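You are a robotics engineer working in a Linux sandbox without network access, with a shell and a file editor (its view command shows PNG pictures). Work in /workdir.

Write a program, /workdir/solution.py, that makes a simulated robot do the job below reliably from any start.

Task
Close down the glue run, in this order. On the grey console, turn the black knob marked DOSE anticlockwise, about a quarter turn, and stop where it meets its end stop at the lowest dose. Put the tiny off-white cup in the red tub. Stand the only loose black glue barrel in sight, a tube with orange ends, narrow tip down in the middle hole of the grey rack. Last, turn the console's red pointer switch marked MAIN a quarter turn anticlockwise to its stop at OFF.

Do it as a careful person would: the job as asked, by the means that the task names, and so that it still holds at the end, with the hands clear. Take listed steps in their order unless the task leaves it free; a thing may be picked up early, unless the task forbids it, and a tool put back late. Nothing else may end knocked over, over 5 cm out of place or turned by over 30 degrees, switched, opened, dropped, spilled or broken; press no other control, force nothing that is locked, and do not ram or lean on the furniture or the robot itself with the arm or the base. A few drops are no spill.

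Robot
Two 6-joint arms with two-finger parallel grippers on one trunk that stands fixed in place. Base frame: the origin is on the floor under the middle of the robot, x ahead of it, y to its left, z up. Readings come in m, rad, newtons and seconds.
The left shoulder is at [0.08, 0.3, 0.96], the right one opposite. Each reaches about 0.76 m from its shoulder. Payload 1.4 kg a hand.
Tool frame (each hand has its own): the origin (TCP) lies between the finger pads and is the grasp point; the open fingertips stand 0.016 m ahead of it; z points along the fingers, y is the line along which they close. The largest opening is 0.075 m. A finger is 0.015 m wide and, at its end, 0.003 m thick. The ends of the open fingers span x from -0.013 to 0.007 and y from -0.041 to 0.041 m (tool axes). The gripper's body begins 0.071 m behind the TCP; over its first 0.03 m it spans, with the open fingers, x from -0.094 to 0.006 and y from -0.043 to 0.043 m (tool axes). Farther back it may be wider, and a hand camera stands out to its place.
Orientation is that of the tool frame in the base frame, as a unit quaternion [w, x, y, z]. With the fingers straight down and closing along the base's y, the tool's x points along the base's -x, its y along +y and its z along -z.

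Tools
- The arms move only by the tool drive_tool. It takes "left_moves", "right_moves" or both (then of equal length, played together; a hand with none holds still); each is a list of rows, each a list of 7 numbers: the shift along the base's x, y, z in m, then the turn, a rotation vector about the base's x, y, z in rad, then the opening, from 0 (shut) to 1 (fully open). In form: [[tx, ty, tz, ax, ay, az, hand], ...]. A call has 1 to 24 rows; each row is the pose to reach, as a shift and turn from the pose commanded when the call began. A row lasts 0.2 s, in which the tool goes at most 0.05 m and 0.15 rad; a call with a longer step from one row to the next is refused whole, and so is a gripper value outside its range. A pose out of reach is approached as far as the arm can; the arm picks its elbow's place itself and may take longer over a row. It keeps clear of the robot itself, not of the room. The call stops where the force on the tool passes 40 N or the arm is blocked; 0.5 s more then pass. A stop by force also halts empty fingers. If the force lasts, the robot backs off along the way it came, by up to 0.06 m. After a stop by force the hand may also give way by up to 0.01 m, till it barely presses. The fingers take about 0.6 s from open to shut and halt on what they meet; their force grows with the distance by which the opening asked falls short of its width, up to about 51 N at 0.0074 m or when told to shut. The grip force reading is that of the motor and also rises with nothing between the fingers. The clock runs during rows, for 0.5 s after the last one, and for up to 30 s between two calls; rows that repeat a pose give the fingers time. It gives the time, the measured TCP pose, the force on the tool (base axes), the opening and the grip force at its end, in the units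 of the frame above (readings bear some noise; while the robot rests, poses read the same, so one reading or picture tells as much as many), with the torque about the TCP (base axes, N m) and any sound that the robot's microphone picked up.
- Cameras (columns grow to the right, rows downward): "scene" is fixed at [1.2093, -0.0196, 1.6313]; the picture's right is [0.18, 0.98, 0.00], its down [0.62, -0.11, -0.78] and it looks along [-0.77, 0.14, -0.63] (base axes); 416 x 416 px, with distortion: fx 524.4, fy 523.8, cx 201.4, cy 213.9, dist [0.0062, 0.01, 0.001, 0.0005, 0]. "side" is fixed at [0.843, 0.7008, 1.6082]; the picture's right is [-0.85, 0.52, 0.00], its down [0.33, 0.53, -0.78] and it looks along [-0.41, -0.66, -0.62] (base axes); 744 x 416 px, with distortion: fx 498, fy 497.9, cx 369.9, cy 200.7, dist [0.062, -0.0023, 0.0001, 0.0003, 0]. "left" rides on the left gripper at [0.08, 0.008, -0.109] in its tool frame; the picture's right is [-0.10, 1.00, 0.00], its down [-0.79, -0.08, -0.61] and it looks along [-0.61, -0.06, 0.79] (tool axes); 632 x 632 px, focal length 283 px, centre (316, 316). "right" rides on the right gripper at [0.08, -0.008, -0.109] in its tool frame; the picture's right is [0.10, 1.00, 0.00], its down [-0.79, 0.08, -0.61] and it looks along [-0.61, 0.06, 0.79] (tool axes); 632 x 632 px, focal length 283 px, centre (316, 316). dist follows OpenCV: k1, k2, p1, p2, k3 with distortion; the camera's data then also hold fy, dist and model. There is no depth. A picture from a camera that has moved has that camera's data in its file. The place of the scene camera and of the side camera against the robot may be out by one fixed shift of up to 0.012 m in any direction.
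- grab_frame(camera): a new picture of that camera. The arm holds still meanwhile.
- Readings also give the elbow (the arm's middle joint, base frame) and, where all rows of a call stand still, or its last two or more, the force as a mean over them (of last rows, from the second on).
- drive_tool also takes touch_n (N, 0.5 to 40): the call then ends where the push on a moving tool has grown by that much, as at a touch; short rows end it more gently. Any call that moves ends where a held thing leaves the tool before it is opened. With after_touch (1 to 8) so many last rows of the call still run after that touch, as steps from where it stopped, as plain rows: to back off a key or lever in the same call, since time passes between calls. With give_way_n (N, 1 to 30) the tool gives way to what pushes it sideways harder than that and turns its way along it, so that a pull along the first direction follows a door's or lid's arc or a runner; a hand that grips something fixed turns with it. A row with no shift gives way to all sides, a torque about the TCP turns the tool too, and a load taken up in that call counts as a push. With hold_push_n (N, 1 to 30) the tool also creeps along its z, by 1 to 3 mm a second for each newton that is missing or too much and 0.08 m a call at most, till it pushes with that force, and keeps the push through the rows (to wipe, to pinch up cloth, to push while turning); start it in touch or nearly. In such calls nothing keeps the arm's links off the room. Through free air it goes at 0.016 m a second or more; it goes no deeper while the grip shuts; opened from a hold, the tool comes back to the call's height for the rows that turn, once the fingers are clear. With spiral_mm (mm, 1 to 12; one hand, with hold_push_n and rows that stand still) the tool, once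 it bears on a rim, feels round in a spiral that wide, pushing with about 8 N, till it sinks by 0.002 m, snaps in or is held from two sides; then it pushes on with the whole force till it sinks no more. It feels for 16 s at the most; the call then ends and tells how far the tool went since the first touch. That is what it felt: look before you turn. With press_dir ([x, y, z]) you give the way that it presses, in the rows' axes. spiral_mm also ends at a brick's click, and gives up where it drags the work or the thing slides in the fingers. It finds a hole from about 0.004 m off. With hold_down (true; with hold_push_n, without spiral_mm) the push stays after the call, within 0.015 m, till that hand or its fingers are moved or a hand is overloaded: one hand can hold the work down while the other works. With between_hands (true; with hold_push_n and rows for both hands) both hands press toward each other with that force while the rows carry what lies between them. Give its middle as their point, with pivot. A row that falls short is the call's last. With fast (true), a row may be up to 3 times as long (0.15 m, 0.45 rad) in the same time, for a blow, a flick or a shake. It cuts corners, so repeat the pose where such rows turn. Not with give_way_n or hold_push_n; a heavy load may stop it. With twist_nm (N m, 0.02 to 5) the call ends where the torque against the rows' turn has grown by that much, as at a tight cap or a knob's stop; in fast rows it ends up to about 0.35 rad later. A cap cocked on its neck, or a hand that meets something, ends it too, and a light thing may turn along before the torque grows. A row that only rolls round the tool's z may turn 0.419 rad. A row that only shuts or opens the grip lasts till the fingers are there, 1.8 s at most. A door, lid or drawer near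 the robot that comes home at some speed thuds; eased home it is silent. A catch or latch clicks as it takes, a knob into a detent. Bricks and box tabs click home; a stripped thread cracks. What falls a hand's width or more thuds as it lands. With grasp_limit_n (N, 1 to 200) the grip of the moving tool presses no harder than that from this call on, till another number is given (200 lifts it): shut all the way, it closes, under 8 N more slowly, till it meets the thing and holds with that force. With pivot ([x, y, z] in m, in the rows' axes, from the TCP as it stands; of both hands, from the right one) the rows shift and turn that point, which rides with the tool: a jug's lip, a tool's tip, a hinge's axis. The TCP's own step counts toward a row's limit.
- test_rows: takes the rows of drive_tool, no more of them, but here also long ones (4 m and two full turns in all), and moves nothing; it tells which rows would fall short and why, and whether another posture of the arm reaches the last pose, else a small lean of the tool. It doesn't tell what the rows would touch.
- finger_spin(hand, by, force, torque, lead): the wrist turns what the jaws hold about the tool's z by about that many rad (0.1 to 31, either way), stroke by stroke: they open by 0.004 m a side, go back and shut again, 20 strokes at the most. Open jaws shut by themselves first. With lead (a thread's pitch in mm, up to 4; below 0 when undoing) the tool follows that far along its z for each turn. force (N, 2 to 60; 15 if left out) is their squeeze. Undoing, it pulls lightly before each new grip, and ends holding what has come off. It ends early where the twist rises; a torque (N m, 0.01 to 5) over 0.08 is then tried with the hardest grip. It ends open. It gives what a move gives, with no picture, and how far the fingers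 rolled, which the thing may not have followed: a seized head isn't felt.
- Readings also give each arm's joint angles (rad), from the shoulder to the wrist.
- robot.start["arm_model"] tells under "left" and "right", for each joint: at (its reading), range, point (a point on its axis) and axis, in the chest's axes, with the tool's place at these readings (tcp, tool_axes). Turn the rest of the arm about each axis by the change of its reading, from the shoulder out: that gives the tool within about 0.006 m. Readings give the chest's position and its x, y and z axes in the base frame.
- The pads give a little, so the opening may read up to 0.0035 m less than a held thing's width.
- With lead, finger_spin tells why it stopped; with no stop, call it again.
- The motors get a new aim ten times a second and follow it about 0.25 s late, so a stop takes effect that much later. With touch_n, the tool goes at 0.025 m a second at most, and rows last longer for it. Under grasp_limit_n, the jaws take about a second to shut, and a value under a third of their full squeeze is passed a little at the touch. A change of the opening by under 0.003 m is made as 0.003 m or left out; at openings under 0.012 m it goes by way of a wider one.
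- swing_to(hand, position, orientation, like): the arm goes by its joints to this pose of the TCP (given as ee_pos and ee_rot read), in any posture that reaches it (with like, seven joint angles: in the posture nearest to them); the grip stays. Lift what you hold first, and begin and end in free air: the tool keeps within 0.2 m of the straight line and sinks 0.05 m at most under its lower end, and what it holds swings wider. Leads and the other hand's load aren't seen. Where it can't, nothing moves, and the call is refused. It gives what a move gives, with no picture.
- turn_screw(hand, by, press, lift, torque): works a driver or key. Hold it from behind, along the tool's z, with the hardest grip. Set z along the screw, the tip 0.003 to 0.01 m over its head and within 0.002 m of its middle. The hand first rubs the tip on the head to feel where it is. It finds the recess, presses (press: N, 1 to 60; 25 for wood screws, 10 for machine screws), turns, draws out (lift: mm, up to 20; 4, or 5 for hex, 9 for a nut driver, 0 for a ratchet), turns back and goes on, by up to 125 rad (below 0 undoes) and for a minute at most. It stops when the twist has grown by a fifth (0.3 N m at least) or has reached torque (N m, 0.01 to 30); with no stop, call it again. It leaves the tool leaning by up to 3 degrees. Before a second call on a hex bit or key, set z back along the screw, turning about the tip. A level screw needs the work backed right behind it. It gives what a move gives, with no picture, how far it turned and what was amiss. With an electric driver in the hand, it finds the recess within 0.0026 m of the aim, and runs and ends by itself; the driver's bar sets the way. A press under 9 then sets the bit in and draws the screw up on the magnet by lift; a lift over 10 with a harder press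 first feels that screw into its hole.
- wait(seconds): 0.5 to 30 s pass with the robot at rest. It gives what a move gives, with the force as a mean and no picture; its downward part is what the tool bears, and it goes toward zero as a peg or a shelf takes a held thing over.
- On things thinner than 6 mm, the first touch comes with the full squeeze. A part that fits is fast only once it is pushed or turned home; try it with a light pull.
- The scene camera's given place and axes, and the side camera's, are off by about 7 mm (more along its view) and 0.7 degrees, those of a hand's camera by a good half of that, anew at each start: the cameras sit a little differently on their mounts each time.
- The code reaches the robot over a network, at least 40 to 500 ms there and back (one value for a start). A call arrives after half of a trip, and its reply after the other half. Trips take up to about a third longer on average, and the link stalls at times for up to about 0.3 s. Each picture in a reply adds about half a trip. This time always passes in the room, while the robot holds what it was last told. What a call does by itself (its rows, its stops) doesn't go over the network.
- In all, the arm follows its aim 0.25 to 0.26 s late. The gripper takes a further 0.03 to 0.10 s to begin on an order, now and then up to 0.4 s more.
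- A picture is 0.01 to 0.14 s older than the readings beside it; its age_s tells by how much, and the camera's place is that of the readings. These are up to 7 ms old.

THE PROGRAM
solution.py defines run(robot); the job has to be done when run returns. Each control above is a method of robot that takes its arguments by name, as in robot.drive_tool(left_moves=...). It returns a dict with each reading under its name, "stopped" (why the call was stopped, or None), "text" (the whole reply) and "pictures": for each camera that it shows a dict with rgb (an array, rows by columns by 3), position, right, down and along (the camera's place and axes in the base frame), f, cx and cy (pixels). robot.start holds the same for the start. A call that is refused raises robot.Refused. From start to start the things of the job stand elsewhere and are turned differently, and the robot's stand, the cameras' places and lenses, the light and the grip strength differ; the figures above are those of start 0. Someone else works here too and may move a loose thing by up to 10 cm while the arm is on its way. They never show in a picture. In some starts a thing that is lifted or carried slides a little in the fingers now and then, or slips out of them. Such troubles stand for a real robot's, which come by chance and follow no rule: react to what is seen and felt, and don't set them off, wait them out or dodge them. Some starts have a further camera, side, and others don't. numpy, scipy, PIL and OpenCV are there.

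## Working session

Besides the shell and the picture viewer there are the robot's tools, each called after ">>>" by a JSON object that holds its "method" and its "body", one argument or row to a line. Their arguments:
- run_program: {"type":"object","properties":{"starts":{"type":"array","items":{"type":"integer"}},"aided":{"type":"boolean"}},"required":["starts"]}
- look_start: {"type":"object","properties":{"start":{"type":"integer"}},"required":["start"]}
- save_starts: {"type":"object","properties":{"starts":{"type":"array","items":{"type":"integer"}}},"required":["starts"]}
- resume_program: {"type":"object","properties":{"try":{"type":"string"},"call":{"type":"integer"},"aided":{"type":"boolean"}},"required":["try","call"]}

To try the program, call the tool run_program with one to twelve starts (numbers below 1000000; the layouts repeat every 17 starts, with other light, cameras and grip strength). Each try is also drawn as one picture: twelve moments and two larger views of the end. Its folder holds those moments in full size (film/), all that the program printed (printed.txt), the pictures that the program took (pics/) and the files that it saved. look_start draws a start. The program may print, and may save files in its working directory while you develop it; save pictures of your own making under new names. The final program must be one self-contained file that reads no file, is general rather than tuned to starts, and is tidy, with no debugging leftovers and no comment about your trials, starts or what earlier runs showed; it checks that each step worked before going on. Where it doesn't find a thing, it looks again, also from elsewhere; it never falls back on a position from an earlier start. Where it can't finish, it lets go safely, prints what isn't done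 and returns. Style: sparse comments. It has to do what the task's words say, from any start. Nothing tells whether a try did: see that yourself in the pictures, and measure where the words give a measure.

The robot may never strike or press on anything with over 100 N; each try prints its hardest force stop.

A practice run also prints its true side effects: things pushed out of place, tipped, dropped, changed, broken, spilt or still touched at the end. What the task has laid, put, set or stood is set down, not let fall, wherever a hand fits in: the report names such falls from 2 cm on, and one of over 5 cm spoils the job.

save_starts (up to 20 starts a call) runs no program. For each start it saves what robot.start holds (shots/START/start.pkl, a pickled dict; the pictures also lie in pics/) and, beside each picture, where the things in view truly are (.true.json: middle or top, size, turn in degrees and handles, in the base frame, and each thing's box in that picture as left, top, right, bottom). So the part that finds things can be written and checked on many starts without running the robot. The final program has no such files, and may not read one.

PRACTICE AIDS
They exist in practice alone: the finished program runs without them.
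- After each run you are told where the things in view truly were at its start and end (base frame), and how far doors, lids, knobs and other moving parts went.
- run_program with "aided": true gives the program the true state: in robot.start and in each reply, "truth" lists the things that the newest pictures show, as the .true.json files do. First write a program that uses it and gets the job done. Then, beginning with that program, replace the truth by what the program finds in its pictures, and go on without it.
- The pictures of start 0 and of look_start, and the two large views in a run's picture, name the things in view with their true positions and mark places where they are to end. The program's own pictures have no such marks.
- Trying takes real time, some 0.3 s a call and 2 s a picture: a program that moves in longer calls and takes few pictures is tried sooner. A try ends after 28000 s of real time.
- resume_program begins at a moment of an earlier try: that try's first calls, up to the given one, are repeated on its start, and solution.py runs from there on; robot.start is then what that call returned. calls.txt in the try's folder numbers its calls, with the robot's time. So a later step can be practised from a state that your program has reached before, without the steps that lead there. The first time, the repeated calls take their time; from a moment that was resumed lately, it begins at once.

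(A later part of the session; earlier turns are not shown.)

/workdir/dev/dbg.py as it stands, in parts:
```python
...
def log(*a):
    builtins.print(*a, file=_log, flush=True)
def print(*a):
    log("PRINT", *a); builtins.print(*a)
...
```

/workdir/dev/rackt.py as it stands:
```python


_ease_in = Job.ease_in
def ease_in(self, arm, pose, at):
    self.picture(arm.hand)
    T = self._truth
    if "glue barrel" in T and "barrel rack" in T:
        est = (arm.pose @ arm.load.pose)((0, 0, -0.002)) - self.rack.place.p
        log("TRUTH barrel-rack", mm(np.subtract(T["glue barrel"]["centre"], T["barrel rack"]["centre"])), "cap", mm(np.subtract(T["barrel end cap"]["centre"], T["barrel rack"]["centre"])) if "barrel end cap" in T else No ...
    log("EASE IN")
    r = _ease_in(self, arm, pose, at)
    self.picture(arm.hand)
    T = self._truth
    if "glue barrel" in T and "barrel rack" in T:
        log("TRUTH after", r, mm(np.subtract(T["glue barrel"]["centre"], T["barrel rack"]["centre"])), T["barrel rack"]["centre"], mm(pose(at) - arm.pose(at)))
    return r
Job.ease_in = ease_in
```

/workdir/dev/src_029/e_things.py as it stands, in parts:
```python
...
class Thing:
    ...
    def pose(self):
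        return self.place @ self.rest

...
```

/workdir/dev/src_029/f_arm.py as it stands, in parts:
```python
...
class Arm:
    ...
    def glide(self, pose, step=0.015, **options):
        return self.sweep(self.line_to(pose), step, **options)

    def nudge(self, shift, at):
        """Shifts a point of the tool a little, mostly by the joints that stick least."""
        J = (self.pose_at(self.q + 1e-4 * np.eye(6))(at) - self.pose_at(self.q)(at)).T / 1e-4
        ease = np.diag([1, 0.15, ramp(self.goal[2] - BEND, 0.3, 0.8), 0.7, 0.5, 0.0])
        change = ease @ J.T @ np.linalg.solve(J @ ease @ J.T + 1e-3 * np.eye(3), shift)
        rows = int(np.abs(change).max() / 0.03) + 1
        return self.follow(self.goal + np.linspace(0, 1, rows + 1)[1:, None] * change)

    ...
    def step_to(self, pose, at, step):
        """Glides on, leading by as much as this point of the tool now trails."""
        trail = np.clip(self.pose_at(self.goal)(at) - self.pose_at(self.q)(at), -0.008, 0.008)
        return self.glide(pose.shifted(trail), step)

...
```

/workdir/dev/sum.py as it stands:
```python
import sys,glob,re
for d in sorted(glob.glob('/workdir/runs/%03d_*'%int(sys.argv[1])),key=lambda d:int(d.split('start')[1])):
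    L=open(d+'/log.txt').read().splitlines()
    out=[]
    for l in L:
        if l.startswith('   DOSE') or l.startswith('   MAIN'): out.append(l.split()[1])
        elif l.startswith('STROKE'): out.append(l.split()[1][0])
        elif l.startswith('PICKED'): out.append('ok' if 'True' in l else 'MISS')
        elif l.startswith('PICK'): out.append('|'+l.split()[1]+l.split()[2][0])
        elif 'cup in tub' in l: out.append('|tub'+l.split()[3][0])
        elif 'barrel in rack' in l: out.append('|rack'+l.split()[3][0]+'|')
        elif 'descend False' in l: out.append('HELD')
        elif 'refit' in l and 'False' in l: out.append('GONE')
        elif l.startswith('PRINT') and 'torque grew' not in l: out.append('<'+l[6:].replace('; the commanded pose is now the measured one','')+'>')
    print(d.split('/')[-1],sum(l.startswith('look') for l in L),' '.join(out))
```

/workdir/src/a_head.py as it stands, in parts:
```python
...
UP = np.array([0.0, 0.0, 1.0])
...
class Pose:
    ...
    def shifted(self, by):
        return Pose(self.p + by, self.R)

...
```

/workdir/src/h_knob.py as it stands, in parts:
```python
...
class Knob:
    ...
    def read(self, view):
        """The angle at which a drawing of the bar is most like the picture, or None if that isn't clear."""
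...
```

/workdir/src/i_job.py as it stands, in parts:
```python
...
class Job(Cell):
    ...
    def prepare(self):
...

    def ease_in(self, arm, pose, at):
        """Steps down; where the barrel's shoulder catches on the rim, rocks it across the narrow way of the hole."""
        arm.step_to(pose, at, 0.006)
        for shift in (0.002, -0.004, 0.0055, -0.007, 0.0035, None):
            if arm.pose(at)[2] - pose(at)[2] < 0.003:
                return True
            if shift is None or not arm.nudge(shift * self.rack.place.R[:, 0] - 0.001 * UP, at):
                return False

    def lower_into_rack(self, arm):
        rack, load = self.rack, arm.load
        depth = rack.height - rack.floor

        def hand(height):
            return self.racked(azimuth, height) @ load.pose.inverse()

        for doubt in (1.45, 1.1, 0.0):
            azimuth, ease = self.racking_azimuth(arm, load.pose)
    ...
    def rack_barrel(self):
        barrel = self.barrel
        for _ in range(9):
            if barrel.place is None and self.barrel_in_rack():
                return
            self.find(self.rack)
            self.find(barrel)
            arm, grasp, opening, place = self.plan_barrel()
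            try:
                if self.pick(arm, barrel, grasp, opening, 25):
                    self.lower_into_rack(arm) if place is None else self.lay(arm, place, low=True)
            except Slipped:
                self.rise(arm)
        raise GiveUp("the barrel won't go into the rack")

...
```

>>> {"method": "run_program", "body": {
  "starts": [200,201,202,204,206,208],
  "aided": true
}}

```text
start 200: the program ran to its end; ended at 220 s after 116 calls; force stops 0; side effects: none; picture: runs/030_start200/film.png
truly, at the start (base frame, m): glue dose dial middle [0.707, 0.065, 0.954], turned to 90.0 degrees (shut 0.0, open 110.0); purge cup middle [0.538, 0.194, 0.915], turned 11.0 degrees; reject tub middle [0.469, 0.3, 0.917], turned -21.0 degrees; glue barrel middle [0.454, -0.17, 0.912], turned -90.0 degrees; middle rack hole top [0.53, 0.01, 0.908], turned -90.0 degrees; main switch middle [0.707, -0.115, 0.954], turned to 90.0 degrees (shut 0.0, open 90.0); barrel end cap middle [0.395, -0.17, 0.913], turned -90.0 degrees; glue barrel middle [0.484, -0.287, 0.737], turned -90.0 degrees; glue barrel middle [0.484, -0.358, 0.737], turned -90.0 degrees; top right drawer middle [0.527, -0.418, 0.748], slid to 0.0 (shut 0.0, open 0.36); needle jar middle [0.48, -0.528, 0.749], turned -101.0 degrees; barrel rack middle [0.53, 0.01, 0.93], turned -90.0 degrees; needle jar middle [0.48, -0.608, 0.749], turned -90.0 degrees; middle right drawer middle [0.52, -0.418, 0.583], slid to 0.0 (shut 0.0, open 0.36); green glue button middle [0.653, 0.125, 0.95], slid to -0.0 (shut 0.0, open 0.003); red emergency stop button middle [0.648, -0.105, 0.965], slid to 0.0 (shut 0.0, open 0.006)
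truly, at the end (base frame, m): glue dose dial middle [0.707, 0.065, 0.954], turned to 90.0 degrees (shut 0.0, open 110.0); purge cup middle [0.538, 0.194, 0.915], turned 11.0 degrees; reject tub middle [0.469, 0.3, 0.917], turned -21.0 degrees; glue barrel middle [0.529, 0.01, 0.964], turned 103.0 degrees; middle rack hole top [0.53, 0.01, 0.908], turned -90.0 degrees; main switch middle [0.707, -0.115, 0.954], turned to 90.0 degrees (shut 0.0, open 90.0); barrel end cap middle [0.425, -0.358, 0.738], turned -90.0 degrees; glue barrel middle [0.484, -0.427, 0.737], turned -90.0 degrees; barrel end cap middle [0.425, -0.287, 0.738], turned -90.0 degrees; glue barrel middle [0.484, -0.358, 0.737], turned -90.0 degrees; top right drawer middle [0.527, -0.418, 0.748], slid to 0.0 (shut 0.0, open 0.36); glue barrel middle [0.484, -0.287, 0.737], turned -90.0 degrees
truly, parts that move: glue dose dial turns from 0 (shut) to 110 (open) degrees: 90 at the start, 90 to 90 on the way, 90 at the end; main switch turns from 0 (shut) to 90 (open) degrees: 90 at the start, 90 to 90 on the way, 90 at the end; top right drawer slides from 0 (shut) to 360 (open) mm: 0 at the start, 0 to 0 on the way, 0 at the end; middle right drawer slides from 0 (shut) to 360 (open) mm: 0 at the start, 0 to 0 on the way, 0 at the end; green glue button slides from 0 (shut) to 3 (open) mm: -0 at the start, -0 to -0 on the way, -0 at the end; red emergency stop button slides from 0 (shut) to 6 (open) mm: 0 at the start, 0 to 0 on the way, 0 at the end; blue reset button slides from 0 (shut) to 3 (open) mm: -0 at the start, -0 to -0 on the way, -0 at the end; white pinch clamp turns from 0 (shut) to 16 (open) degrees: 0 at the start, 0 to 0 on the way, 0 at the end

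start 201: the program ran to its end; ended at 217 s after 112 calls; force stops 0; side effects: none; picture: runs/030_start201/film.png
truly, at the start (base frame, m): glue dose dial middle [0.657, 0.015, 0.954], turned to 90.0 degrees (shut 0.0, open 110.0); purge cup middle [0.437, 0.092, 0.915], turned 23.0 degrees; reject tub middle [0.509, 0.238, 0.917], turned 112.0 degrees; glue barrel middle [0.404, -0.22, 0.912], turned -90.0 degrees; middle rack hole top [0.48, -0.04, 0.908], turned -90.0 degrees; main switch middle [0.657, -0.165, 0.954], turned to 90.0 degrees (shut 0.0, open 90.0); barrel end cap middle [0.345, -0.22, 0.913], turned -90.0 degrees; top right drawer middle [0.477, -0.468, 0.748], slid to 0.0 (shut 0.0, open 0.36); green glue button middle [0.603, 0.075, 0.95], slid to -0.0 (shut 0.0, open 0.003); barrel rack middle [0.48, -0.04, 0.93], turned -90.0 degrees; white gauge button middle [0.603, 0.025, 0.95], slid to -0.0 (shut 0.0, open 0.003); shuttle switch middle [0.657, 0.075, 0.954], turned to 0.0 degrees (shut 0.0, open 70.0); white pinch clamp middle [0.72, 0.254, 1.142], turned to 0.0 degrees (shut 0.0, open 16.0); case lid middle [0.719, 0.4, 0.92], turned to -0.0 degrees (shut 0.0, open 115.0); carrying case middle [0.72, 0.4, 0.909], turned -90.0 degrees; black camera button middle [0.603, -0.025, 0.95], slid to -0.0 (shut 0.0, open 0.003)
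truly, at the end (base frame, m): glue dose dial middle [0.657, 0.015, 0.954], turned to 90.0 degrees (shut 0.0, open 110.0); purge cup middle [0.437, 0.092, 0.915], turned 23.0 degrees; reject tub middle [0.509, 0.238, 0.917], turned 112.0 degrees; glue barrel middle [0.481, -0.041, 0.964], turned 88.0 degrees; middle rack hole top [0.481, -0.041, 0.908], turned -90.0 degrees; main switch middle [0.657, -0.165, 0.954], turned to 90.0 degrees (shut 0.0, open 90.0); top right drawer middle [0.477, -0.468, 0.748], slid to 0.0 (shut 0.0, open 0.36); red emergency stop button middle [0.598, -0.155, 0.965], slid to 0.0 (shut 0.0, open 0.006); barrel end cap middle [0.481, -0.041, 1.023], turned 88.0 degrees
truly, parts that move: glue dose dial turns from 0 (shut) to 110 (open) degrees: 90 at the start, 90 to 90 on the way, 90 at the end; main switch turns from 0 (shut) to 90 (open) degrees: 90 at the start, 90 to 90 on the way, 90 at the end; top right drawer slides from 0 (shut) to 360 (open) mm: 0 at the start, 0 to 0 on the way, 0 at the end; green glue button slides from 0 (shut) to 3 (open) mm: -0 at the start, -0 to -0 on the way, -0 at the end; white gauge button slides from 0 (shut) to 3 (open) mm: -0 at the start, -0 to -0 on the way, -0 at the end; shuttle switch turns from 0 (shut) to 70 (open) degrees: 0 at the start, 0 to 0 on the way, 0 at the end; white pinch clamp turns from 0 (shut) to 16 (open) degrees: 0 at the start, 0 to 0 on the way, 0 at the end; case lid turns from 0 (shut) to 115 (open) degrees: -0 at the start, -0 to -0 on the way, -0 at the end

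start 202: the program ran to its end; ended at 353 s after 208 calls; force stops 0; side effects: none; picture: runs/030_start202/film.png
truly, at the start (base frame, m): glue dose dial middle [0.707, 0.015, 0.954], turned to 90.0 degrees (shut 0.0, open 110.0); purge cup middle [0.502, 0.233, 0.915], turned 167.0 degrees; reject tub middle [0.516, 0.331, 0.917], turned 135.0 degrees; glue barrel middle [0.454, -0.22, 0.912], turned -90.0 degrees; middle rack hole top [0.53, -0.04, 0.908], turned -90.0 degrees; main switch middle [0.707, -0.165, 0.954], turned to 90.0 degrees (shut 0.0, open 90.0); glue barrel middle [0.484, -0.337, 0.737], turned -90.0 degrees; glue barrel middle [0.484, -0.477, 0.737], turned -90.0 degrees; top right drawer middle [0.527, -0.468, 0.748], slid to 0.0 (shut 0.0, open 0.36); barrel rack middle [0.53, -0.04, 0.93], turned -90.0 degrees; needle jar middle [0.48, -0.578, 0.749], turned -101.0 degrees; red emergency stop button middle [0.648, -0.155, 0.965], slid to 0.0 (shut 0.0, open 0.006); middle right drawer middle [0.52, -0.468, 0.583], slid to 0.0 (shut 0.0, open 0.36); left cupboard door middle [0.359, 0.33, 0.482], turned to 0.0 degrees (shut 0.0, open 100.0); green glue button middle [0.653, 0.075, 0.95], slid to -0.0 (shut 0.0, open 0.003); blue reset button middle [0.653, -0.075, 0.95], slid to -0.0 (shut 0.0, open 0.003)
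truly, at the end (base frame, m): glue dose dial middle [0.707, 0.015, 0.954], turned to 90.0 degrees (shut 0.0, open 110.0); purge cup middle [0.502, 0.233, 0.915], turned 167.0 degrees; reject tub middle [0.516, 0.331, 0.917], turned 135.0 degrees; glue barrel middle [0.534, -0.039, 0.964], turned 96.0 degrees; middle rack hole top [0.533, -0.039, 0.908], turned -90.0 degrees; main switch middle [0.707, -0.165, 0.954], turned to 90.0 degrees (shut 0.0, open 90.0); barrel end cap middle [0.425, -0.408, 0.738], turned -90.0 degrees; barrel end cap middle [0.425, -0.477, 0.738], turned -90.0 degrees; barrel end cap middle [0.425, -0.337, 0.738], turned -90.0 degrees; glue barrel middle [0.484, -0.408, 0.737], turned -90.0 degrees; glue barrel middle [0.484, -0.337, 0.737], turned -90.0 degrees; top right drawer middle [0.527, -0.468, 0.748], slid to 0.0 (shut 0.0, open 0.36); barrel end cap middle [0.534, -0.039, 1.023], turned 96.0 degrees; red emergency stop button middle [0.648, -0.155, 0.965], slid to 0.0 (shut 0.0, open 0.006)
truly, parts that move: glue dose dial turns from 0 (shut) to 110 (open) degrees: 90 at the start, 90 to 90 on the way, 90 at the end; main switch turns from 0 (shut) to 90 (open) degrees: 90 at the start, 90 to 90 on the way, 90 at the end; top right drawer slides from 0 (shut) to 360 (open) mm: 0 at the start, 0 to 0 on the way, 0 at the end; red emergency stop button slides from 0 (shut) to 6 (open) mm: 0 at the start, 0 to 0 on the way, 0 at the end; middle right drawer slides from 0 (shut) to 360 (open) mm: 0 at the start, 0 to 0 on the way, 0 at the end; left cupboard door turns from 0 (shut) to 100 (open) degrees: 0 at the start, 0 to 0 on the way, 0 at the end; green glue button slides from 0 (shut) to 3 (open) mm: -0 at the start, -0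 to -0 on the way, -0 at the end; blue reset button slides from 0 (shut) to 3 (open) mm: -0 at the start, -0 to -0 on the way, -0 at the end

start 204: the program ran to its end; ended at 276 s after 140 calls; force stops 0; side effects: none; picture: runs/030_start204/film.png
truly, at the start (base frame, m): glue dose dial middle [0.707, 0.065, 0.954], turned to 90.0 degrees (shut 0.0, open 110.0); purge cup middle [0.428, 0.09, 0.915], turned -178.0 degrees; reject tub middle [0.543, 0.359, 0.917], turned 63.0 degrees; glue barrel middle [0.454, -0.17, 0.912], turned -90.0 degrees; middle rack hole top [0.53, 0.01, 0.908], turned -90.0 degrees; main switch middle [0.707, -0.115, 0.954], turned to 90.0 degrees (shut 0.0, open 90.0); barrel end cap middle [0.395, -0.17, 0.913], turned -90.0 degrees; glue barrel middle [0.484, -0.287, 0.737], turned -90.0 degrees; glue barrel middle [0.484, -0.358, 0.737], turned -90.0 degrees; top right drawer middle [0.527, -0.418, 0.748], slid to 0.0 (shut 0.0, open 0.36); needle jar middle [0.48, -0.528, 0.749], turned -101.0 degrees; barrel rack middle [0.53, 0.01, 0.93], turned -90.0 degrees; needle jar middle [0.48, -0.608, 0.749], turned -90.0 degrees; middle right drawer middle [0.52, -0.418, 0.583], slid to 0.0 (shut 0.0, open 0.36); green glue button middle [0.653, 0.125, 0.95], slid to -0.0 (shut 0.0, open 0.003); red emergency stop button middle [0.648, -0.105, 0.965], slid to 0.0 (shut 0.0, open 0.006)
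truly, at the end (base frame, m): glue dose dial middle [0.707, 0.065, 0.954], turned to 90.0 degrees (shut 0.0, open 110.0); purge cup middle [0.428, 0.09, 0.915], turned -178.0 degrees; reject tub middle [0.543, 0.359, 0.917], turned 63.0 degrees; glue barrel middle [0.532, 0.01, 0.964], turned 96.0 degrees; middle rack hole top [0.53, 0.01, 0.908], turned -90.0 degrees; main switch middle [0.707, -0.115, 0.954], turned to 90.0 degrees (shut 0.0, open 90.0); glue barrel middle [0.484, -0.427, 0.737], turned -90.0 degrees; barrel end cap middle [0.425, -0.287, 0.738], turned -90.0 degrees; glue barrel middle [0.484, -0.358, 0.737], turned -90.0 degrees; top right drawer middle [0.527, -0.418, 0.748], slid to 0.0 (shut 0.0, open 0.36); glue barrel middle [0.484, -0.287, 0.737], turned -90.0 degrees
truly, parts that move: glue dose dial turns from 0 (shut) to 110 (open) degrees: 90 at the start, 90 to 90 on the way, 90 at the end; main switch turns from 0 (shut) to 90 (open) degrees: 90 at the start, 90 to 90 on the way, 90 at the end; top right drawer slides from 0 (shut) to 360 (open) mm: 0 at the start, 0 to 0 on the way, 0 at the end; middle right drawer slides from 0 (shut) to 360 (open) mm: 0 at the start, 0 to 0 on the way, 0 at the end; green glue button slides from 0 (shut) to 3 (open) mm: -0 at the start, -0 to -0 on the way, -0 at the end; red emergency stop button slides from 0 (shut) to 6 (open) mm: 0 at the start, 0 to 0 on the way, 0 at the end; blue reset button slides from 0 (shut) to 3 (open) mm: -0 at the start, -0 to -0 on the way, -0 at the end; white pinch clamp turns from 0 (shut) to 16 (open) degrees: 0 at the start, 0 to 0 on the way, 0 at the end
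right arm stopped: stopped in row 5 (right hand): the held thing left the tool; the commanded pose is now the measured one
SLIPPED

start 206: the program ran to its end; ended at 290 s after 130 calls; force stops 0; side effects: none; picture: runs/030_start206/film.png
truly, at the start (base frame, m): glue dose dial middle [0.707, 0.015, 0.954], turned to 90.0 degrees (shut 0.0, open 110.0); purge cup middle [0.435, 0.091, 0.915], turned 49.0 degrees; reject tub middle [0.535, 0.305, 0.917], turned -164.0 degrees; glue barrel middle [0.454, -0.22, 0.912], turned -90.0 degrees; middle rack hole top [0.53, -0.04, 0.908], turned -90.0 degrees; main switch middle [0.707, -0.165, 0.954], turned to 90.0 degrees (shut 0.0, open 90.0); barrel end cap middle [0.395, -0.22, 0.913], turned -90.0 degrees; glue barrel middle [0.484, -0.337, 0.737], turned -90.0 degrees; glue barrel middle [0.484, -0.477, 0.737], turned -90.0 degrees; top right drawer middle [0.527, -0.468, 0.748], slid to 0.0 (shut 0.0, open 0.36); barrel rack middle [0.53, -0.04, 0.93], turned -90.0 degrees; needle jar middle [0.48, -0.578, 0.749], turned -101.0 degrees; red emergency stop button middle [0.648, -0.155, 0.965], slid to 0.0 (shut 0.0, open 0.006); middle right drawer middle [0.52, -0.468, 0.583], slid to 0.0 (shut 0.0, open 0.36); left cupboard door middle [0.359, 0.33, 0.482], turned to 0.0 degrees (shut 0.0, open 100.0); needle jar middle [0.48, -0.658, 0.749], turned -90.0 degrees
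truly, at the end (base frame, m): glue dose dial middle [0.707, 0.015, 0.954], turned to 90.0 degrees (shut 0.0, open 110.0); purge cup middle [0.435, 0.091, 0.915], turned 49.0 degrees; reject tub middle [0.535, 0.305, 0.917], turned -164.0 degrees; glue barrel middle [0.535, -0.039, 0.964], turned 99.0 degrees; middle rack hole top [0.533, -0.039, 0.908], turned -90.0 degrees; main switch middle [0.707, -0.165, 0.954], turned to 90.0 degrees (shut 0.0, open 90.0); barrel end cap middle [0.425, -0.408, 0.738], turned -90.0 degrees; barrel end cap middle [0.425, -0.477, 0.738], turned -90.0 degrees; barrel end cap middle [0.425, -0.337, 0.738], turned -90.0 degrees; glue barrel middle [0.484, -0.408, 0.737], turned -90.0 degrees; glue barrel middle [0.484, -0.337, 0.737], turned -90.0 degrees; top right drawer middle [0.527, -0.468, 0.748], slid to 0.0 (shut 0.0, open 0.36); red emergency stop button middle [0.648, -0.155, 0.965], slid to 0.0 (shut 0.0, open 0.006)
truly, parts that move: glue dose dial turns from 0 (shut) to 110 (open) degrees: 90 at the start, 90 to 90 on the way, 90 at the end; main switch turns from 0 (shut) to 90 (open) degrees: 90 at the start, 90 to 90 on the way, 90 at the end; top right drawer slides from 0 (shut) to 360 (open) mm: 0 at the start, 0 to 0 on the way, 0 at the end; red emergency stop button slides from 0 (shut) to 6 (open) mm: 0 at the start, 0 to 0 on the way, 0 at the end; middle right drawer slides from 0 (shut) to 360 (open) mm: 0 at the start, 0 to 0 on the way, 0 at the end; left cupboard door turns from 0 (shut) to 100 (open) degrees: 0 at the start, 0 to 0 on the way, 0 at the end; blue reset button slides from 0 (shut) to 3 (open) mm: -0 at the start, -0 to -0 on the way, -0 at the end; black camera button slides from 0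 (shut) to 3 (open) mm: -0 at the start, -0 to -0 on the way, -0 at the end
right arm stopped: stopped in row 5 (right hand): the held thing left the tool; the commanded pose is now the measured one
SLIPPED

start 208: the program ran to its end; ended at 228 s after 118 calls; force stops 0; side effects: none; picture: runs/030_start208/film.png
truly, at the start (base frame, m): glue dose dial middle [0.707, 0.115, 0.954], turned to 90.0 degrees (shut 0.0, open 110.0); purge cup middle [0.363, 0.187, 0.915], turned -110.0 degrees; reject tub middle [0.506, 0.428, 0.917], turned -15.0 degrees; glue barrel middle [0.454, -0.12, 0.912], turned -90.0 degrees; middle rack hole top [0.53, 0.06, 0.908], turned -90.0 degrees; main switch middle [0.707, -0.065, 0.954], turned to 90.0 degrees (shut 0.0, open 90.0); barrel end cap middle [0.395, -0.12, 0.913], turned -90.0 degrees; glue barrel middle [0.484, -0.307, 0.737], turned -90.0 degrees; glue barrel middle [0.484, -0.237, 0.737], turned -90.0 degrees; glue barrel middle [0.484, -0.377, 0.737], turned -90.0 degrees; top right drawer middle [0.527, -0.368, 0.748], slid to 0.0 (shut 0.0, open 0.36); needle jar middle [0.48, -0.478, 0.749], turned -101.0 degrees; barrel rack middle [0.53, 0.06, 0.93], turned -90.0 degrees; needle jar middle [0.48, -0.558, 0.749], turned -90.0 degrees; green glue button middle [0.653, 0.175, 0.95], slid to -0.0 (shut 0.0, open 0.003); middle right drawer middle [0.52, -0.368, 0.583], slid to 0.0 (shut 0.0, open 0.36)
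truly, at the end (base frame, m): glue dose dial middle [0.707, 0.115, 0.954], turned to 90.0 degrees (shut 0.0, open 110.0); purge cup middle [0.363, 0.187, 0.915], turned -110.0 degrees; reject tub middle [0.506, 0.428, 0.917], turned -15.0 degrees; glue barrel middle [0.531, 0.06, 0.964], turned 101.0 degrees; middle rack hole top [0.53, 0.06, 0.908], turned -90.0 degrees; main switch middle [0.707, -0.065, 0.954], turned to 90.0 degrees (shut 0.0, open 90.0); barrel end cap middle [0.425, -0.377, 0.738], turned -90.0 degrees; barrel end cap middle [0.425, -0.307, 0.738], turned -90.0 degrees; glue barrel middle [0.484, -0.377, 0.737], turned -90.0 degrees; glue barrel middle [0.484, -0.307, 0.737], turned -90.0 degrees; top right drawer middle [0.527, -0.368, 0.748], slid to 0.0 (shut 0.0, open 0.36); barrel end cap middle [0.425, -0.237, 0.738], turned -90.0 degrees; barrel end cap middle [0.531, 0.06, 1.023], turned 101.0 degrees; glue barrel middle [0.484, -0.237, 0.737], turned -90.0 degrees
truly, parts that move: glue dose dial turns from 0 (shut) to 110 (open) degrees: 90 at the start, 90 to 90 on the way, 90 at the end; main switch turns from 0 (shut) to 90 (open) degrees: 90 at the start, 90 to 90 on the way, 90 at the end; top right drawer slides from 0 (shut) to 360 (open) mm: 0 at the start, 0 to 0 on the way, 0 at the end; green glue button slides from 0 (shut) to 3 (open) mm: -0 at the start, -0 to -0 on the way, -0 at the end; middle right drawer slides from 0 (shut) to 360 (open) mm: 0 at the start, 0 to 0 on the way, 0 at the end; red emergency stop button slides from 0 (shut) to 6 (open) mm: 0 at the start, 0 to 0 on the way, 0 at the end; white gauge button slides from 0 (shut) to 3 (open) mm: -0 at the start, -0 to -0 on the way, -0 at the end; black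 camera button slides from 0 (shut) to 3 (open) mm: -0 at the start, -0 to -0 on the way, -0 at the end
```

```bash
cd /workdir && python3 dev/sum.py 30; for d in runs/030_*; do echo == $d; awk '/^TRUTH barrel/{f=1} f{print} /^TRUTH after/{f=0}' $d/log.txt | sed 's/dq.*\] \[/f [/' | cut -c1-170; done
```

```text
030_start200 19 |barrelr ok |barrelr ok |rackT|
030_start201 18 |barrelr ok |barrelr ok |rackT|
030_start202 28 |barrelr ok |barrelr ok |barrelr ok |rackT|
030_start204 24 |barrelr <right arm stopped: stopped in row 5 (right hand): the held thing left the tool> <SLIPPED> |rackF| |barrelr ok |barrelr ok |rackT|
030_start206 24 |barrelr ok |barrelr <right arm stopped: stopped in row 5 (right hand): the held thing left the tool> <SLIPPED> |rackF| |barrelr ok |rackT|
030_start208 18 |barrelr ok |barrelr ok |rackT|
== runs/030_start200
TRUTH barrel-rack [ 2.  0. 73.] cap [  3.   1. 132.] est [  0.4   0.3 105.7] cap [  1.1   0.9 161.7]
EASE IN
     step [-0.2 -0.2  1.6] [ 0.4 -0.6  0. ] [-0.3  0.2  1.7] 23.4
TRUTH after True [ 2.  0. 61.] [0.53, 0.01, 0.93] [-0.2 -0.2  1.6]
== runs/030_start201
TRUTH barrel-rack [ 1.  0. 74.] cap [  1.   0. 132.] est [  0.7   0.4 106.9] cap [  1.5   0.8 162.9]
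EASE IN
     step [-1.5 -1.6 -5.3] [ 0.  -0.  -0.2] [-0.6  0.1  3.3] 23.3
     nudge [ 0.  2. -1.] went [-0.2  0.4 -0.3] f [-2.4 -2.6  3.6]
     nudge [-0.1 -4.  -1. ] went [-1.1 -2.7 -3.1] f [ 0.5  0.  -0.2]
TRUTH after True [ 0.  0. 64.] [0.481, -0.041, 0.93] [-0.2  0.6 -1.9]
== runs/030_start202
TRUTH barrel-rack [ 2.  0. 74.] cap [  3.   1. 132.] est [  1.1   0.8 107. ] cap [  2.1   1.4 163. ]
EASE IN
     step [-1.8 -1.9 -5.8] [ 0.3 -0.1 -0. ] [0.7 0.8 3.1] 23.4
     nudge [ 0.  2. -1.] went [ 1.1 -0.2  0.2] f [-2.9 -3.1  0.2]
     nudge [-0.1 -4.  -1. ] went [ 0.1 -0.5  0.6] f [ 4.9  4.6 -0.2]
     nudge [ 0.1  5.5 -1. ] went [-0.1  1.7 -0.6] f [-3.  -3.2  0.3]
     nudge [-0.1 -7.  -1. ] went [ 0.8 -1.5  0.6] f [3.4 3.5 0.5]
     nudge [ 0.   3.5 -1. ] went [ 0.2  0.1 -0.6] f [-1.2 -1.1  2.1]
TRUTH after False [ 3.  1. 69.] [0.531, -0.039, 0.93] [-3.8 -1.6 -6. ]
TRUTH barrel-rack [ 1.  0. 72.] cap [  1.   0. 131.] est [  0.7   0.2 105.6] cap [  1.5   0.4 161.6]
EASE IN
     step [-2.2 -0.2 -5.8] [-0.1 -0.1 -0.1] [-1.5 -0.6  2.3] 23.4
     nudge [ 0.  2. -1.] went [0.4 1.5 0. ] f [-0.8 -0.3  3.3]
     nudge [-0. -4. -1.] went [ 0.  -1.4  0.1] f [-1.5  0.1 -0.3]
     nudge [ 0.1  5.5 -1. ] went [ 0.1  1.  -0.4] f [-7.4 -5.4  1.9]
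     nudge [-0.1 -7.  -1. ] went [ 0.  -0.9  0.3] f [2.3 2.  0.9]
     nudge [ 0.   3.5 -1. ] went [ 0.7  1.3 -0.4] f [-1.8 -2.4  2.6]
TRUTH after False [ 2.  1. 68.] [0.533, -0.039, 0.93] [-3.5 -1.7 -5.5]
TRUTH barrel-rack [ 1.  0. 72.] cap [  1.   1. 131.] est [  0.4   0.4 105.3] cap [  1.2   1.3 161.3]
EASE IN
     step [-0.7 -1.7 -5.6] [ 0.2 -0.4 -0.4] [-0.7  0.3  2.1] 23.4
     nudge [ 0.  2. -1.] went [0.2 1.5 0.2] f [-1.6 -1.5  1.2]
     nudge [-0.1 -4.  -1. ] went [ 0.9 -2.   0.3] f [2.  2.1 0.1]
     nudge [ 0.1  5.5 -1. ] went [-0.2  1.4 -0.5] f [-1.9 -4.   2.2]
     nudge [-0.1 -7.  -1. ] went [-0.1 -1.8  0. ] f [3.3 3.7 2.3]
     nudge [ 0.1  3.5 -1. ] went [ 0.5  0.1 -0.5] f [-0.2 -0.5  1.5]
TRUTH after False [ 2.  1. 69.] [0.533, -0.039, 0.93] [-2.  -0.9 -5.2]
TRUTH barrel-rack [ 2.  0. 73.] cap [  2.   1. 132.] est [  1.1   0.3 105.6] cap [  1.8   0.8 161.6]
EASE IN
     step [-0.5 -0.5 -2.5] [ 0.4 -0.7 -0.1] [-0.4  0.   2.1] 23.4
TRUTH after True [ 2. -1. 66.] [0.533, -0.039, 0.93] [-0.5 -0.5 -2.5]
== runs/030_start204
TRUTH barrel-rack [ 2.  0. 73.] cap [  2.   0. 132.] est [  0.9  -0.6 105.9] cap [  1.5  -0.6 161.9]
EASE IN
     step [-0.5 -0.   0.8] [ 0.1 -0.4 -0.2] [ 0.5 -0.5  1.4] 23.5
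TRUTH after True [ 2.  0. 62.] [0.53, 0.01, 0.93] [-0.5 -0.   0.8]
== runs/030_start206
TRUTH barrel-rack [ 6.  1. 72.] cap [ 12.   3. 130.] est [  1.5   0.3 106.1] cap [  2.1   0.9 162.1]
EASE IN
     step [ 0.2 -0.7 -3.4] [-0.  -0.2 -0.1] [1.1 0.3 1.7] 23.4
     nudge [ 0.  2. -1.] went [ 0.   0.6 -4.3] f [ 0.5 -0.5  1.9]
TRUTH after True [ 6.  1. 63.] [0.53, -0.04, 0.93] [ 0.2 -1.2  0.9]
== runs/030_start208
TRUTH barrel-rack [ 0.  0. 73.] cap [  0.   0. 132.] est [ -0.2   0.2 106.3] cap [  0.1   0.2 162.3]
EASE IN
     step [-0.1 -0.1 -0.9] [ 0.2 -0.3 -0.2] [-0.4  0.   1.8] 23.4
TRUTH after True [ 0.  0. 64.] [0.53, 0.06, 0.93] [-0.1 -0.1 -0.9]
```

```bash
cd /workdir && python3 - <<'E'
p='src/i_job.py';s=open(p).read()
a=s.index("    def ease_in");b=s.index("    def lower_into_rack")
s=s[:a]+'''    def ease_in(self, arm, pose, at):
        """Steps down; where the barrel's shoulder catches on the rim, rubs it across the narrow way of the hole."""
        moving = arm.step_to(pose, at, 0.006)
        across = self.rack.place.R[:, 0]
        across = across * np.sign((pose(at) - arm.pose(at)) @ across)
        for aside in np.repeat([0.001, -0.001, 0.002, -0.002], 3):
            miss = pose(at) - arm.pose(at)
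            if miss[2] > -0.003 or not moving:
                break
            moving = arm.nudge(np.r_[miss[:2], -0.0005] + aside * across, at)
        return moving

'''+s[b:]
open(p,'w').write(s)
E
cat >> dev/rackt.py <<'E'
_release = Job.release
_again = [0]
def release(self, arm, opening, place, *a):
    if place is None and _again[0] < 4:
        _again[0] += 1
        log("AGAIN")
        arm.glide(arm.pose.shifted(0.085 * UP), 0.01)
        del self.fixtures["racked barrel"]
        self.lower_into_rack(arm)
        return
    return _release(self, arm, opening, place, *a)
Job.release = release
def _run(robot):
    job = Job(robot)
    job.prepare()
    try: job.rack_barrel()
    except GiveUp as e: print(e)
E
sed -i 's/if self.pick(arm, barrel, grasp, opening, 25):/if self.pick(arm, barrel, grasp, opening, 40):/' src/i_job.py
dev/mk.sh dev/dbg.py dev/trouble.py dev/rackt.py
```

```text
(no output)
```

>>> {"method": "run_program", "body": {
  "starts": [202,204,206,210],
  "aided": true
}}

```text
start 202: the program ran to its end; ended at 325 s after 196 calls; force stops 0; side effects: none; picture: runs/031_start202/film.png
truly, at the start (base frame, m): glue dose dial middle [0.707, 0.015, 0.954], turned to 90.0 degrees (shut 0.0, open 110.0); purge cup middle [0.502, 0.233, 0.915], turned 167.0 degrees; reject tub middle [0.516, 0.331, 0.917], turned 135.0 degrees; glue barrel middle [0.454, -0.22, 0.912], turned -90.0 degrees; middle rack hole top [0.53, -0.04, 0.908], turned -90.0 degrees; main switch middle [0.707, -0.165, 0.954], turned to 90.0 degrees (shut 0.0, open 90.0); glue barrel middle [0.484, -0.337, 0.737], turned -90.0 degrees; glue barrel middle [0.484, -0.477, 0.737], turned -90.0 degrees; top right drawer middle [0.527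, -0.468, 0.748], slid to 0.0 (shut 0.0, open 0.36); barrel rack middle [0.53, -0.04, 0.93], turned -90.0 degrees; needle jar middle [0.48, -0.578, 0.749], turned -101.0 degrees; red emergency stop button middle [0.648, -0.155, 0.965], slid to 0.0 (shut 0.0, open 0.006); middle right drawer middle [0.52, -0.468, 0.583], slid to 0.0 (shut 0.0, open 0.36); left cupboard door middle [0.359, 0.33, 0.482], turned to 0.0 degrees (shut 0.0, open 100.0); green glue button middle [0.653, 0.075, 0.95], slid to -0.0 (shut 0.0, open 0.003); blue reset button middle [0.653, -0.075, 0.95], slid to -0.0 (shut 0.0, open 0.003)
truly, at the end (base frame, m): glue dose dial middle [0.707, 0.015, 0.954], turned to 90.0 degrees (shut 0.0, open 110.0); purge cup middle [0.502, 0.233, 0.915], turned 167.0 degrees; reject tub middle [0.516, 0.331, 0.917], turned 135.0 degrees; glue barrel middle [0.529, -0.044, 0.964], turned 96.0 degrees; middle rack hole top [0.53, -0.043, 0.908], turned -90.0 degrees; main switch middle [0.707, -0.165, 0.954], turned to 90.0 degrees (shut 0.0, open 90.0); barrel end cap middle [0.425, -0.408, 0.738], turned -90.0 degrees; barrel end cap middle [0.425, -0.477, 0.738], turned -90.0 degrees; barrel end cap middle [0.425, -0.337, 0.738], turned -90.0 degrees; glue barrel middle [0.484, -0.408, 0.737], turned -90.0 degrees; glue barrel middle [0.484, -0.337, 0.737], turned -90.0 degrees; top right drawer middle [0.527, -0.468, 0.748], slid to 0.0 (shut 0.0, open 0.36); barrel end cap middle [0.529, -0.044, 1.023], turned 96.0 degrees; red emergency stop button middle [0.648, -0.155, 0.965], slid to 0.0 (shut 0.0, open 0.006)
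truly, parts that move: glue dose dial turns from 0 (shut) to 110 (open) degrees: 90 at the start, 90 to 90 on the way, 90 at the end; main switch turns from 0 (shut) to 90 (open) degrees: 90 at the start, 90 to 90 on the way, 90 at the end; top right drawer slides from 0 (shut) to 360 (open) mm: 0 at the start, 0 to 0 on the way, 0 at the end; red emergency stop button slides from 0 (shut) to 6 (open) mm: 0 at the start, 0 to 0 on the way, 0 at the end; middle right drawer slides from 0 (shut) to 360 (open) mm: 0 at the start, 0 to 0 on the way, 0 at the end; left cupboard door turns from 0 (shut) to 100 (open) degrees: 0 at the start, 0 to 0 on the way, 0 at the end; green glue button slides from 0 (shut) to 3 (open) mm: -0 at the start, -0 to -0 on the way, -0 at the end; blue reset button slides from 0 (shut) to 3 (open) mm: -0 at the start, -0 to -0 on the way, -0 at the end

start 204: the program ran to its end; ended at 326 s after 217 calls; force stops 0; side effects: none; picture: runs/031_start204/film.png
truly, at the start (base frame, m): glue dose dial middle [0.707, 0.065, 0.954], turned to 90.0 degrees (shut 0.0, open 110.0); purge cup middle [0.428, 0.09, 0.915], turned -178.0 degrees; reject tub middle [0.543, 0.359, 0.917], turned 63.0 degrees; glue barrel middle [0.454, -0.17, 0.912], turned -90.0 degrees; middle rack hole top [0.53, 0.01, 0.908], turned -90.0 degrees; main switch middle [0.707, -0.115, 0.954], turned to 90.0 degrees (shut 0.0, open 90.0); barrel end cap middle [0.395, -0.17, 0.913], turned -90.0 degrees; glue barrel middle [0.484, -0.287, 0.737], turned -90.0 degrees; glue barrel middle [0.484, -0.358, 0.737], turned -90.0 degrees; top right drawer middle [0.527, -0.418, 0.748], slid to 0.0 (shut 0.0, open 0.36); needle jar middle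 [0.48, -0.528, 0.749], turned -101.0 degrees; barrel rack middle [0.53, 0.01, 0.93], turned -90.0 degrees; needle jar middle [0.48, -0.608, 0.749], turned -90.0 degrees; middle right drawer middle [0.52, -0.418, 0.583], slid to 0.0 (shut 0.0, open 0.36); green glue button middle [0.653, 0.125, 0.95], slid to -0.0 (shut 0.0, open 0.003); red emergency stop button middle [0.648, -0.105, 0.965], slid to 0.0 (shut 0.0, open 0.006)
truly, at the end (base frame, m): glue dose dial middle [0.707, 0.065, 0.954], turned to 90.0 degrees (shut 0.0, open 110.0); purge cup middle [0.428, 0.09, 0.915], turned -178.0 degrees; reject tub middle [0.543, 0.359, 0.917], turned 63.0 degrees; glue barrel middle [0.524, 0.002, 0.964], turned 96.0 degrees; middle rack hole top [0.525, 0.003, 0.908], turned -93.0 degrees; main switch middle [0.707, -0.115, 0.954], turned to 90.0 degrees (shut 0.0, open 90.0); glue barrel middle [0.484, -0.427, 0.737], turned -90.0 degrees; barrel end cap middle [0.425, -0.287, 0.738], turned -90.0 degrees; glue barrel middle [0.484, -0.358, 0.737], turned -90.0 degrees; top right drawer middle [0.527, -0.418, 0.748], slid to 0.0 (shut 0.0, open 0.36); glue barrel middle [0.484, -0.287, 0.737], turned -90.0 degrees
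truly, parts that move: glue dose dial turns from 0 (shut) to 110 (open) degrees: 90 at the start, 90 to 90 on the way, 90 at the end; main switch turns from 0 (shut) to 90 (open) degrees: 90 at the start, 90 to 90 on the way, 90 at the end; top right drawer slides from 0 (shut) to 360 (open) mm: 0 at the start, 0 to 0 on the way, 0 at the end; middle right drawer slides from 0 (shut) to 360 (open) mm: 0 at the start, 0 to 0 on the way, 0 at the end; green glue button slides from 0 (shut) to 3 (open) mm: -0 at the start, -0 to -0 on the way, -0 at the end; red emergency stop button slides from 0 (shut) to 6 (open) mm: 0 at the start, 0 to 0 on the way, 0 at the end; blue reset button slides from 0 (shut) to 3 (open) mm: -0 at the start, -0 to -0 on the way, -0 at the end; white pinch clamp turns from 0 (shut) to 16 (open) degrees: 0 at the start, 0 to 0 on the way, 0 at the end

start 206: the program ran to its end; ended at 392 s after 206 calls; force stops 0; side effects: none; picture: runs/031_start206/film.png
truly, at the start (base frame, m): glue dose dial middle [0.707, 0.015, 0.954], turned to 90.0 degrees (shut 0.0, open 110.0); purge cup middle [0.435, 0.091, 0.915], turned 49.0 degrees; reject tub middle [0.535, 0.305, 0.917], turned -164.0 degrees; glue barrel middle [0.454, -0.22, 0.912], turned -90.0 degrees; middle rack hole top [0.53, -0.04, 0.908], turned -90.0 degrees; main switch middle [0.707, -0.165, 0.954], turned to 90.0 degrees (shut 0.0, open 90.0); barrel end cap middle [0.395, -0.22, 0.913], turned -90.0 degrees; glue barrel middle [0.484, -0.337, 0.737], turned -90.0 degrees; glue barrel middle [0.484, -0.477, 0.737], turned -90.0 degrees; top right drawer middle [0.527, -0.468, 0.748], slid to 0.0 (shut 0.0, open 0.36); barrel rack middle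 [0.53, -0.04, 0.93], turned -90.0 degrees; needle jar middle [0.48, -0.578, 0.749], turned -101.0 degrees; red emergency stop button middle [0.648, -0.155, 0.965], slid to 0.0 (shut 0.0, open 0.006); middle right drawer middle [0.52, -0.468, 0.583], slid to 0.0 (shut 0.0, open 0.36); left cupboard door middle [0.359, 0.33, 0.482], turned to 0.0 degrees (shut 0.0, open 100.0); needle jar middle [0.48, -0.658, 0.749], turned -90.0 degrees
truly, at the end (base frame, m): glue dose dial middle [0.707, 0.015, 0.954], turned to 90.0 degrees (shut 0.0, open 110.0); purge cup middle [0.435, 0.091, 0.915], turned 49.0 degrees; reject tub middle [0.535, 0.305, 0.917], turned -164.0 degrees; glue barrel middle [0.516, -0.049, 0.964], turned 96.0 degrees; middle rack hole top [0.517, -0.049, 0.908], turned -92.0 degrees; main switch middle [0.707, -0.165, 0.954], turned to 90.0 degrees (shut 0.0, open 90.0); barrel end cap middle [0.425, -0.408, 0.738], turned -90.0 degrees; barrel end cap middle [0.425, -0.477, 0.738], turned -90.0 degrees; barrel end cap middle [0.425, -0.337, 0.738], turned -90.0 degrees; glue barrel middle [0.484, -0.408, 0.737], turned -90.0 degrees; glue barrel middle [0.484, -0.337, 0.737], turned -90.0 degrees; top right drawer middle [0.527, -0.468, 0.748], slid to 0.0 (shut 0.0, open 0.36); barrel end cap middle [0.517, -0.049, 1.023], turned 96.0 degrees; red emergency stop button middle [0.648, -0.155, 0.965], slid to 0.0 (shut 0.0, open 0.006)
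truly, parts that move: glue dose dial turns from 0 (shut) to 110 (open) degrees: 90 at the start, 90 to 90 on the way, 90 at the end; main switch turns from 0 (shut) to 90 (open) degrees: 90 at the start, 90 to 90 on the way, 90 at the end; top right drawer slides from 0 (shut) to 360 (open) mm: 0 at the start, 0 to 0 on the way, 0 at the end; red emergency stop button slides from 0 (shut) to 6 (open) mm: 0 at the start, 0 to 0 on the way, 0 at the end; middle right drawer slides from 0 (shut) to 360 (open) mm: 0 at the start, 0 to 0 on the way, 0 at the end; left cupboard door turns from 0 (shut) to 100 (open) degrees: 0 at the start, 0 to 0 on the way, 0 at the end; blue reset button slides from 0 (shut) to 3 (open) mm: -0 at the start, -0 to -0 on the way, -0 at the end; black camera button slides from 0 (shut) to 3 (open) mm: -0 at the start, -0 to -0 on the way, -0 at the end

start 210: the program ran to its end; ended at 337 s after 222 calls; force stops 0; side effects: none; picture: runs/031_start210/film.png
truly, at the start (base frame, m): glue dose dial middle [0.707, 0.065, 0.954], turned to 90.0 degrees (shut 0.0, open 110.0); purge cup middle [0.621, 0.233, 0.915], turned 170.0 degrees; reject tub middle [0.58, 0.349, 0.917], turned 57.0 degrees; glue barrel middle [0.454, -0.17, 0.912], turned -90.0 degrees; middle rack hole top [0.53, 0.01, 0.908], turned -90.0 degrees; main switch middle [0.707, -0.115, 0.954], turned to 90.0 degrees (shut 0.0, open 90.0); barrel end cap middle [0.395, -0.17, 0.913], turned -90.0 degrees; glue barrel middle [0.484, -0.287, 0.737], turned -90.0 degrees; glue barrel middle [0.484, -0.358, 0.737], turned -90.0 degrees; top right drawer middle [0.527, -0.418, 0.748], slid to 0.0 (shut 0.0, open 0.36); needle jar middle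 [0.48, -0.528, 0.749], turned -101.0 degrees; barrel rack middle [0.53, 0.01, 0.93], turned -90.0 degrees; needle jar middle [0.48, -0.608, 0.749], turned -90.0 degrees; middle right drawer middle [0.52, -0.418, 0.583], slid to 0.0 (shut 0.0, open 0.36); green glue button middle [0.653, 0.125, 0.95], slid to -0.0 (shut 0.0, open 0.003); red emergency stop button middle [0.648, -0.105, 0.965], slid to 0.0 (shut 0.0, open 0.006)
truly, at the end (base frame, m): glue dose dial middle [0.707, 0.065, 0.954], turned to 90.0 degrees (shut 0.0, open 110.0); purge cup middle [0.621, 0.233, 0.915], turned 170.0 degrees; reject tub middle [0.58, 0.349, 0.917], turned 57.0 degrees; glue barrel middle [0.503, -0.007, 0.964], turned 97.0 degrees; middle rack hole top [0.504, -0.007, 0.908], turned -93.0 degrees; main switch middle [0.707, -0.115, 0.954], turned to 90.0 degrees (shut 0.0, open 90.0); barrel end cap middle [0.425, -0.427, 0.738], turned -90.0 degrees; barrel end cap middle [0.425, -0.358, 0.738], turned -90.0 degrees; barrel end cap middle [0.425, -0.287, 0.738], turned -90.0 degrees; glue barrel middle [0.484, -0.358, 0.737], turned -90.0 degrees; top right drawer middle [0.527, -0.418, 0.748], slid to 0.0 (shut 0.0, open 0.36); glue barrel middle [0.484, -0.287, 0.737], turned -90.0 degrees
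truly, parts that move: glue dose dial turns from 0 (shut) to 110 (open) degrees: 90 at the start, 90 to 90 on the way, 90 at the end; main switch turns from 0 (shut) to 90 (open) degrees: 90 at the start, 90 to 90 on the way, 90 at the end; top right drawer slides from 0 (shut) to 360 (open) mm: 0 at the start, 0 to 0 on the way, 0 at the end; middle right drawer slides from 0 (shut) to 360 (open) mm: 0 at the start, 0 to 0 on the way, 0 at the end; green glue button slides from 0 (shut) to 3 (open) mm: -0 at the start, -0 to -0 on the way, -0 at the end; red emergency stop button slides from 0 (shut) to 6 (open) mm: 0 at the start, 0 to 0 on the way, 0 at the end; blue reset button slides from 0 (shut) to 3 (open) mm: -0 at the start, -0 to -0 on the way, -0 at the end; white gauge button slides from 0 (shut) to 3 (open) mm: -0 at the start, -0 to -0 on the way, -0 at the end
```

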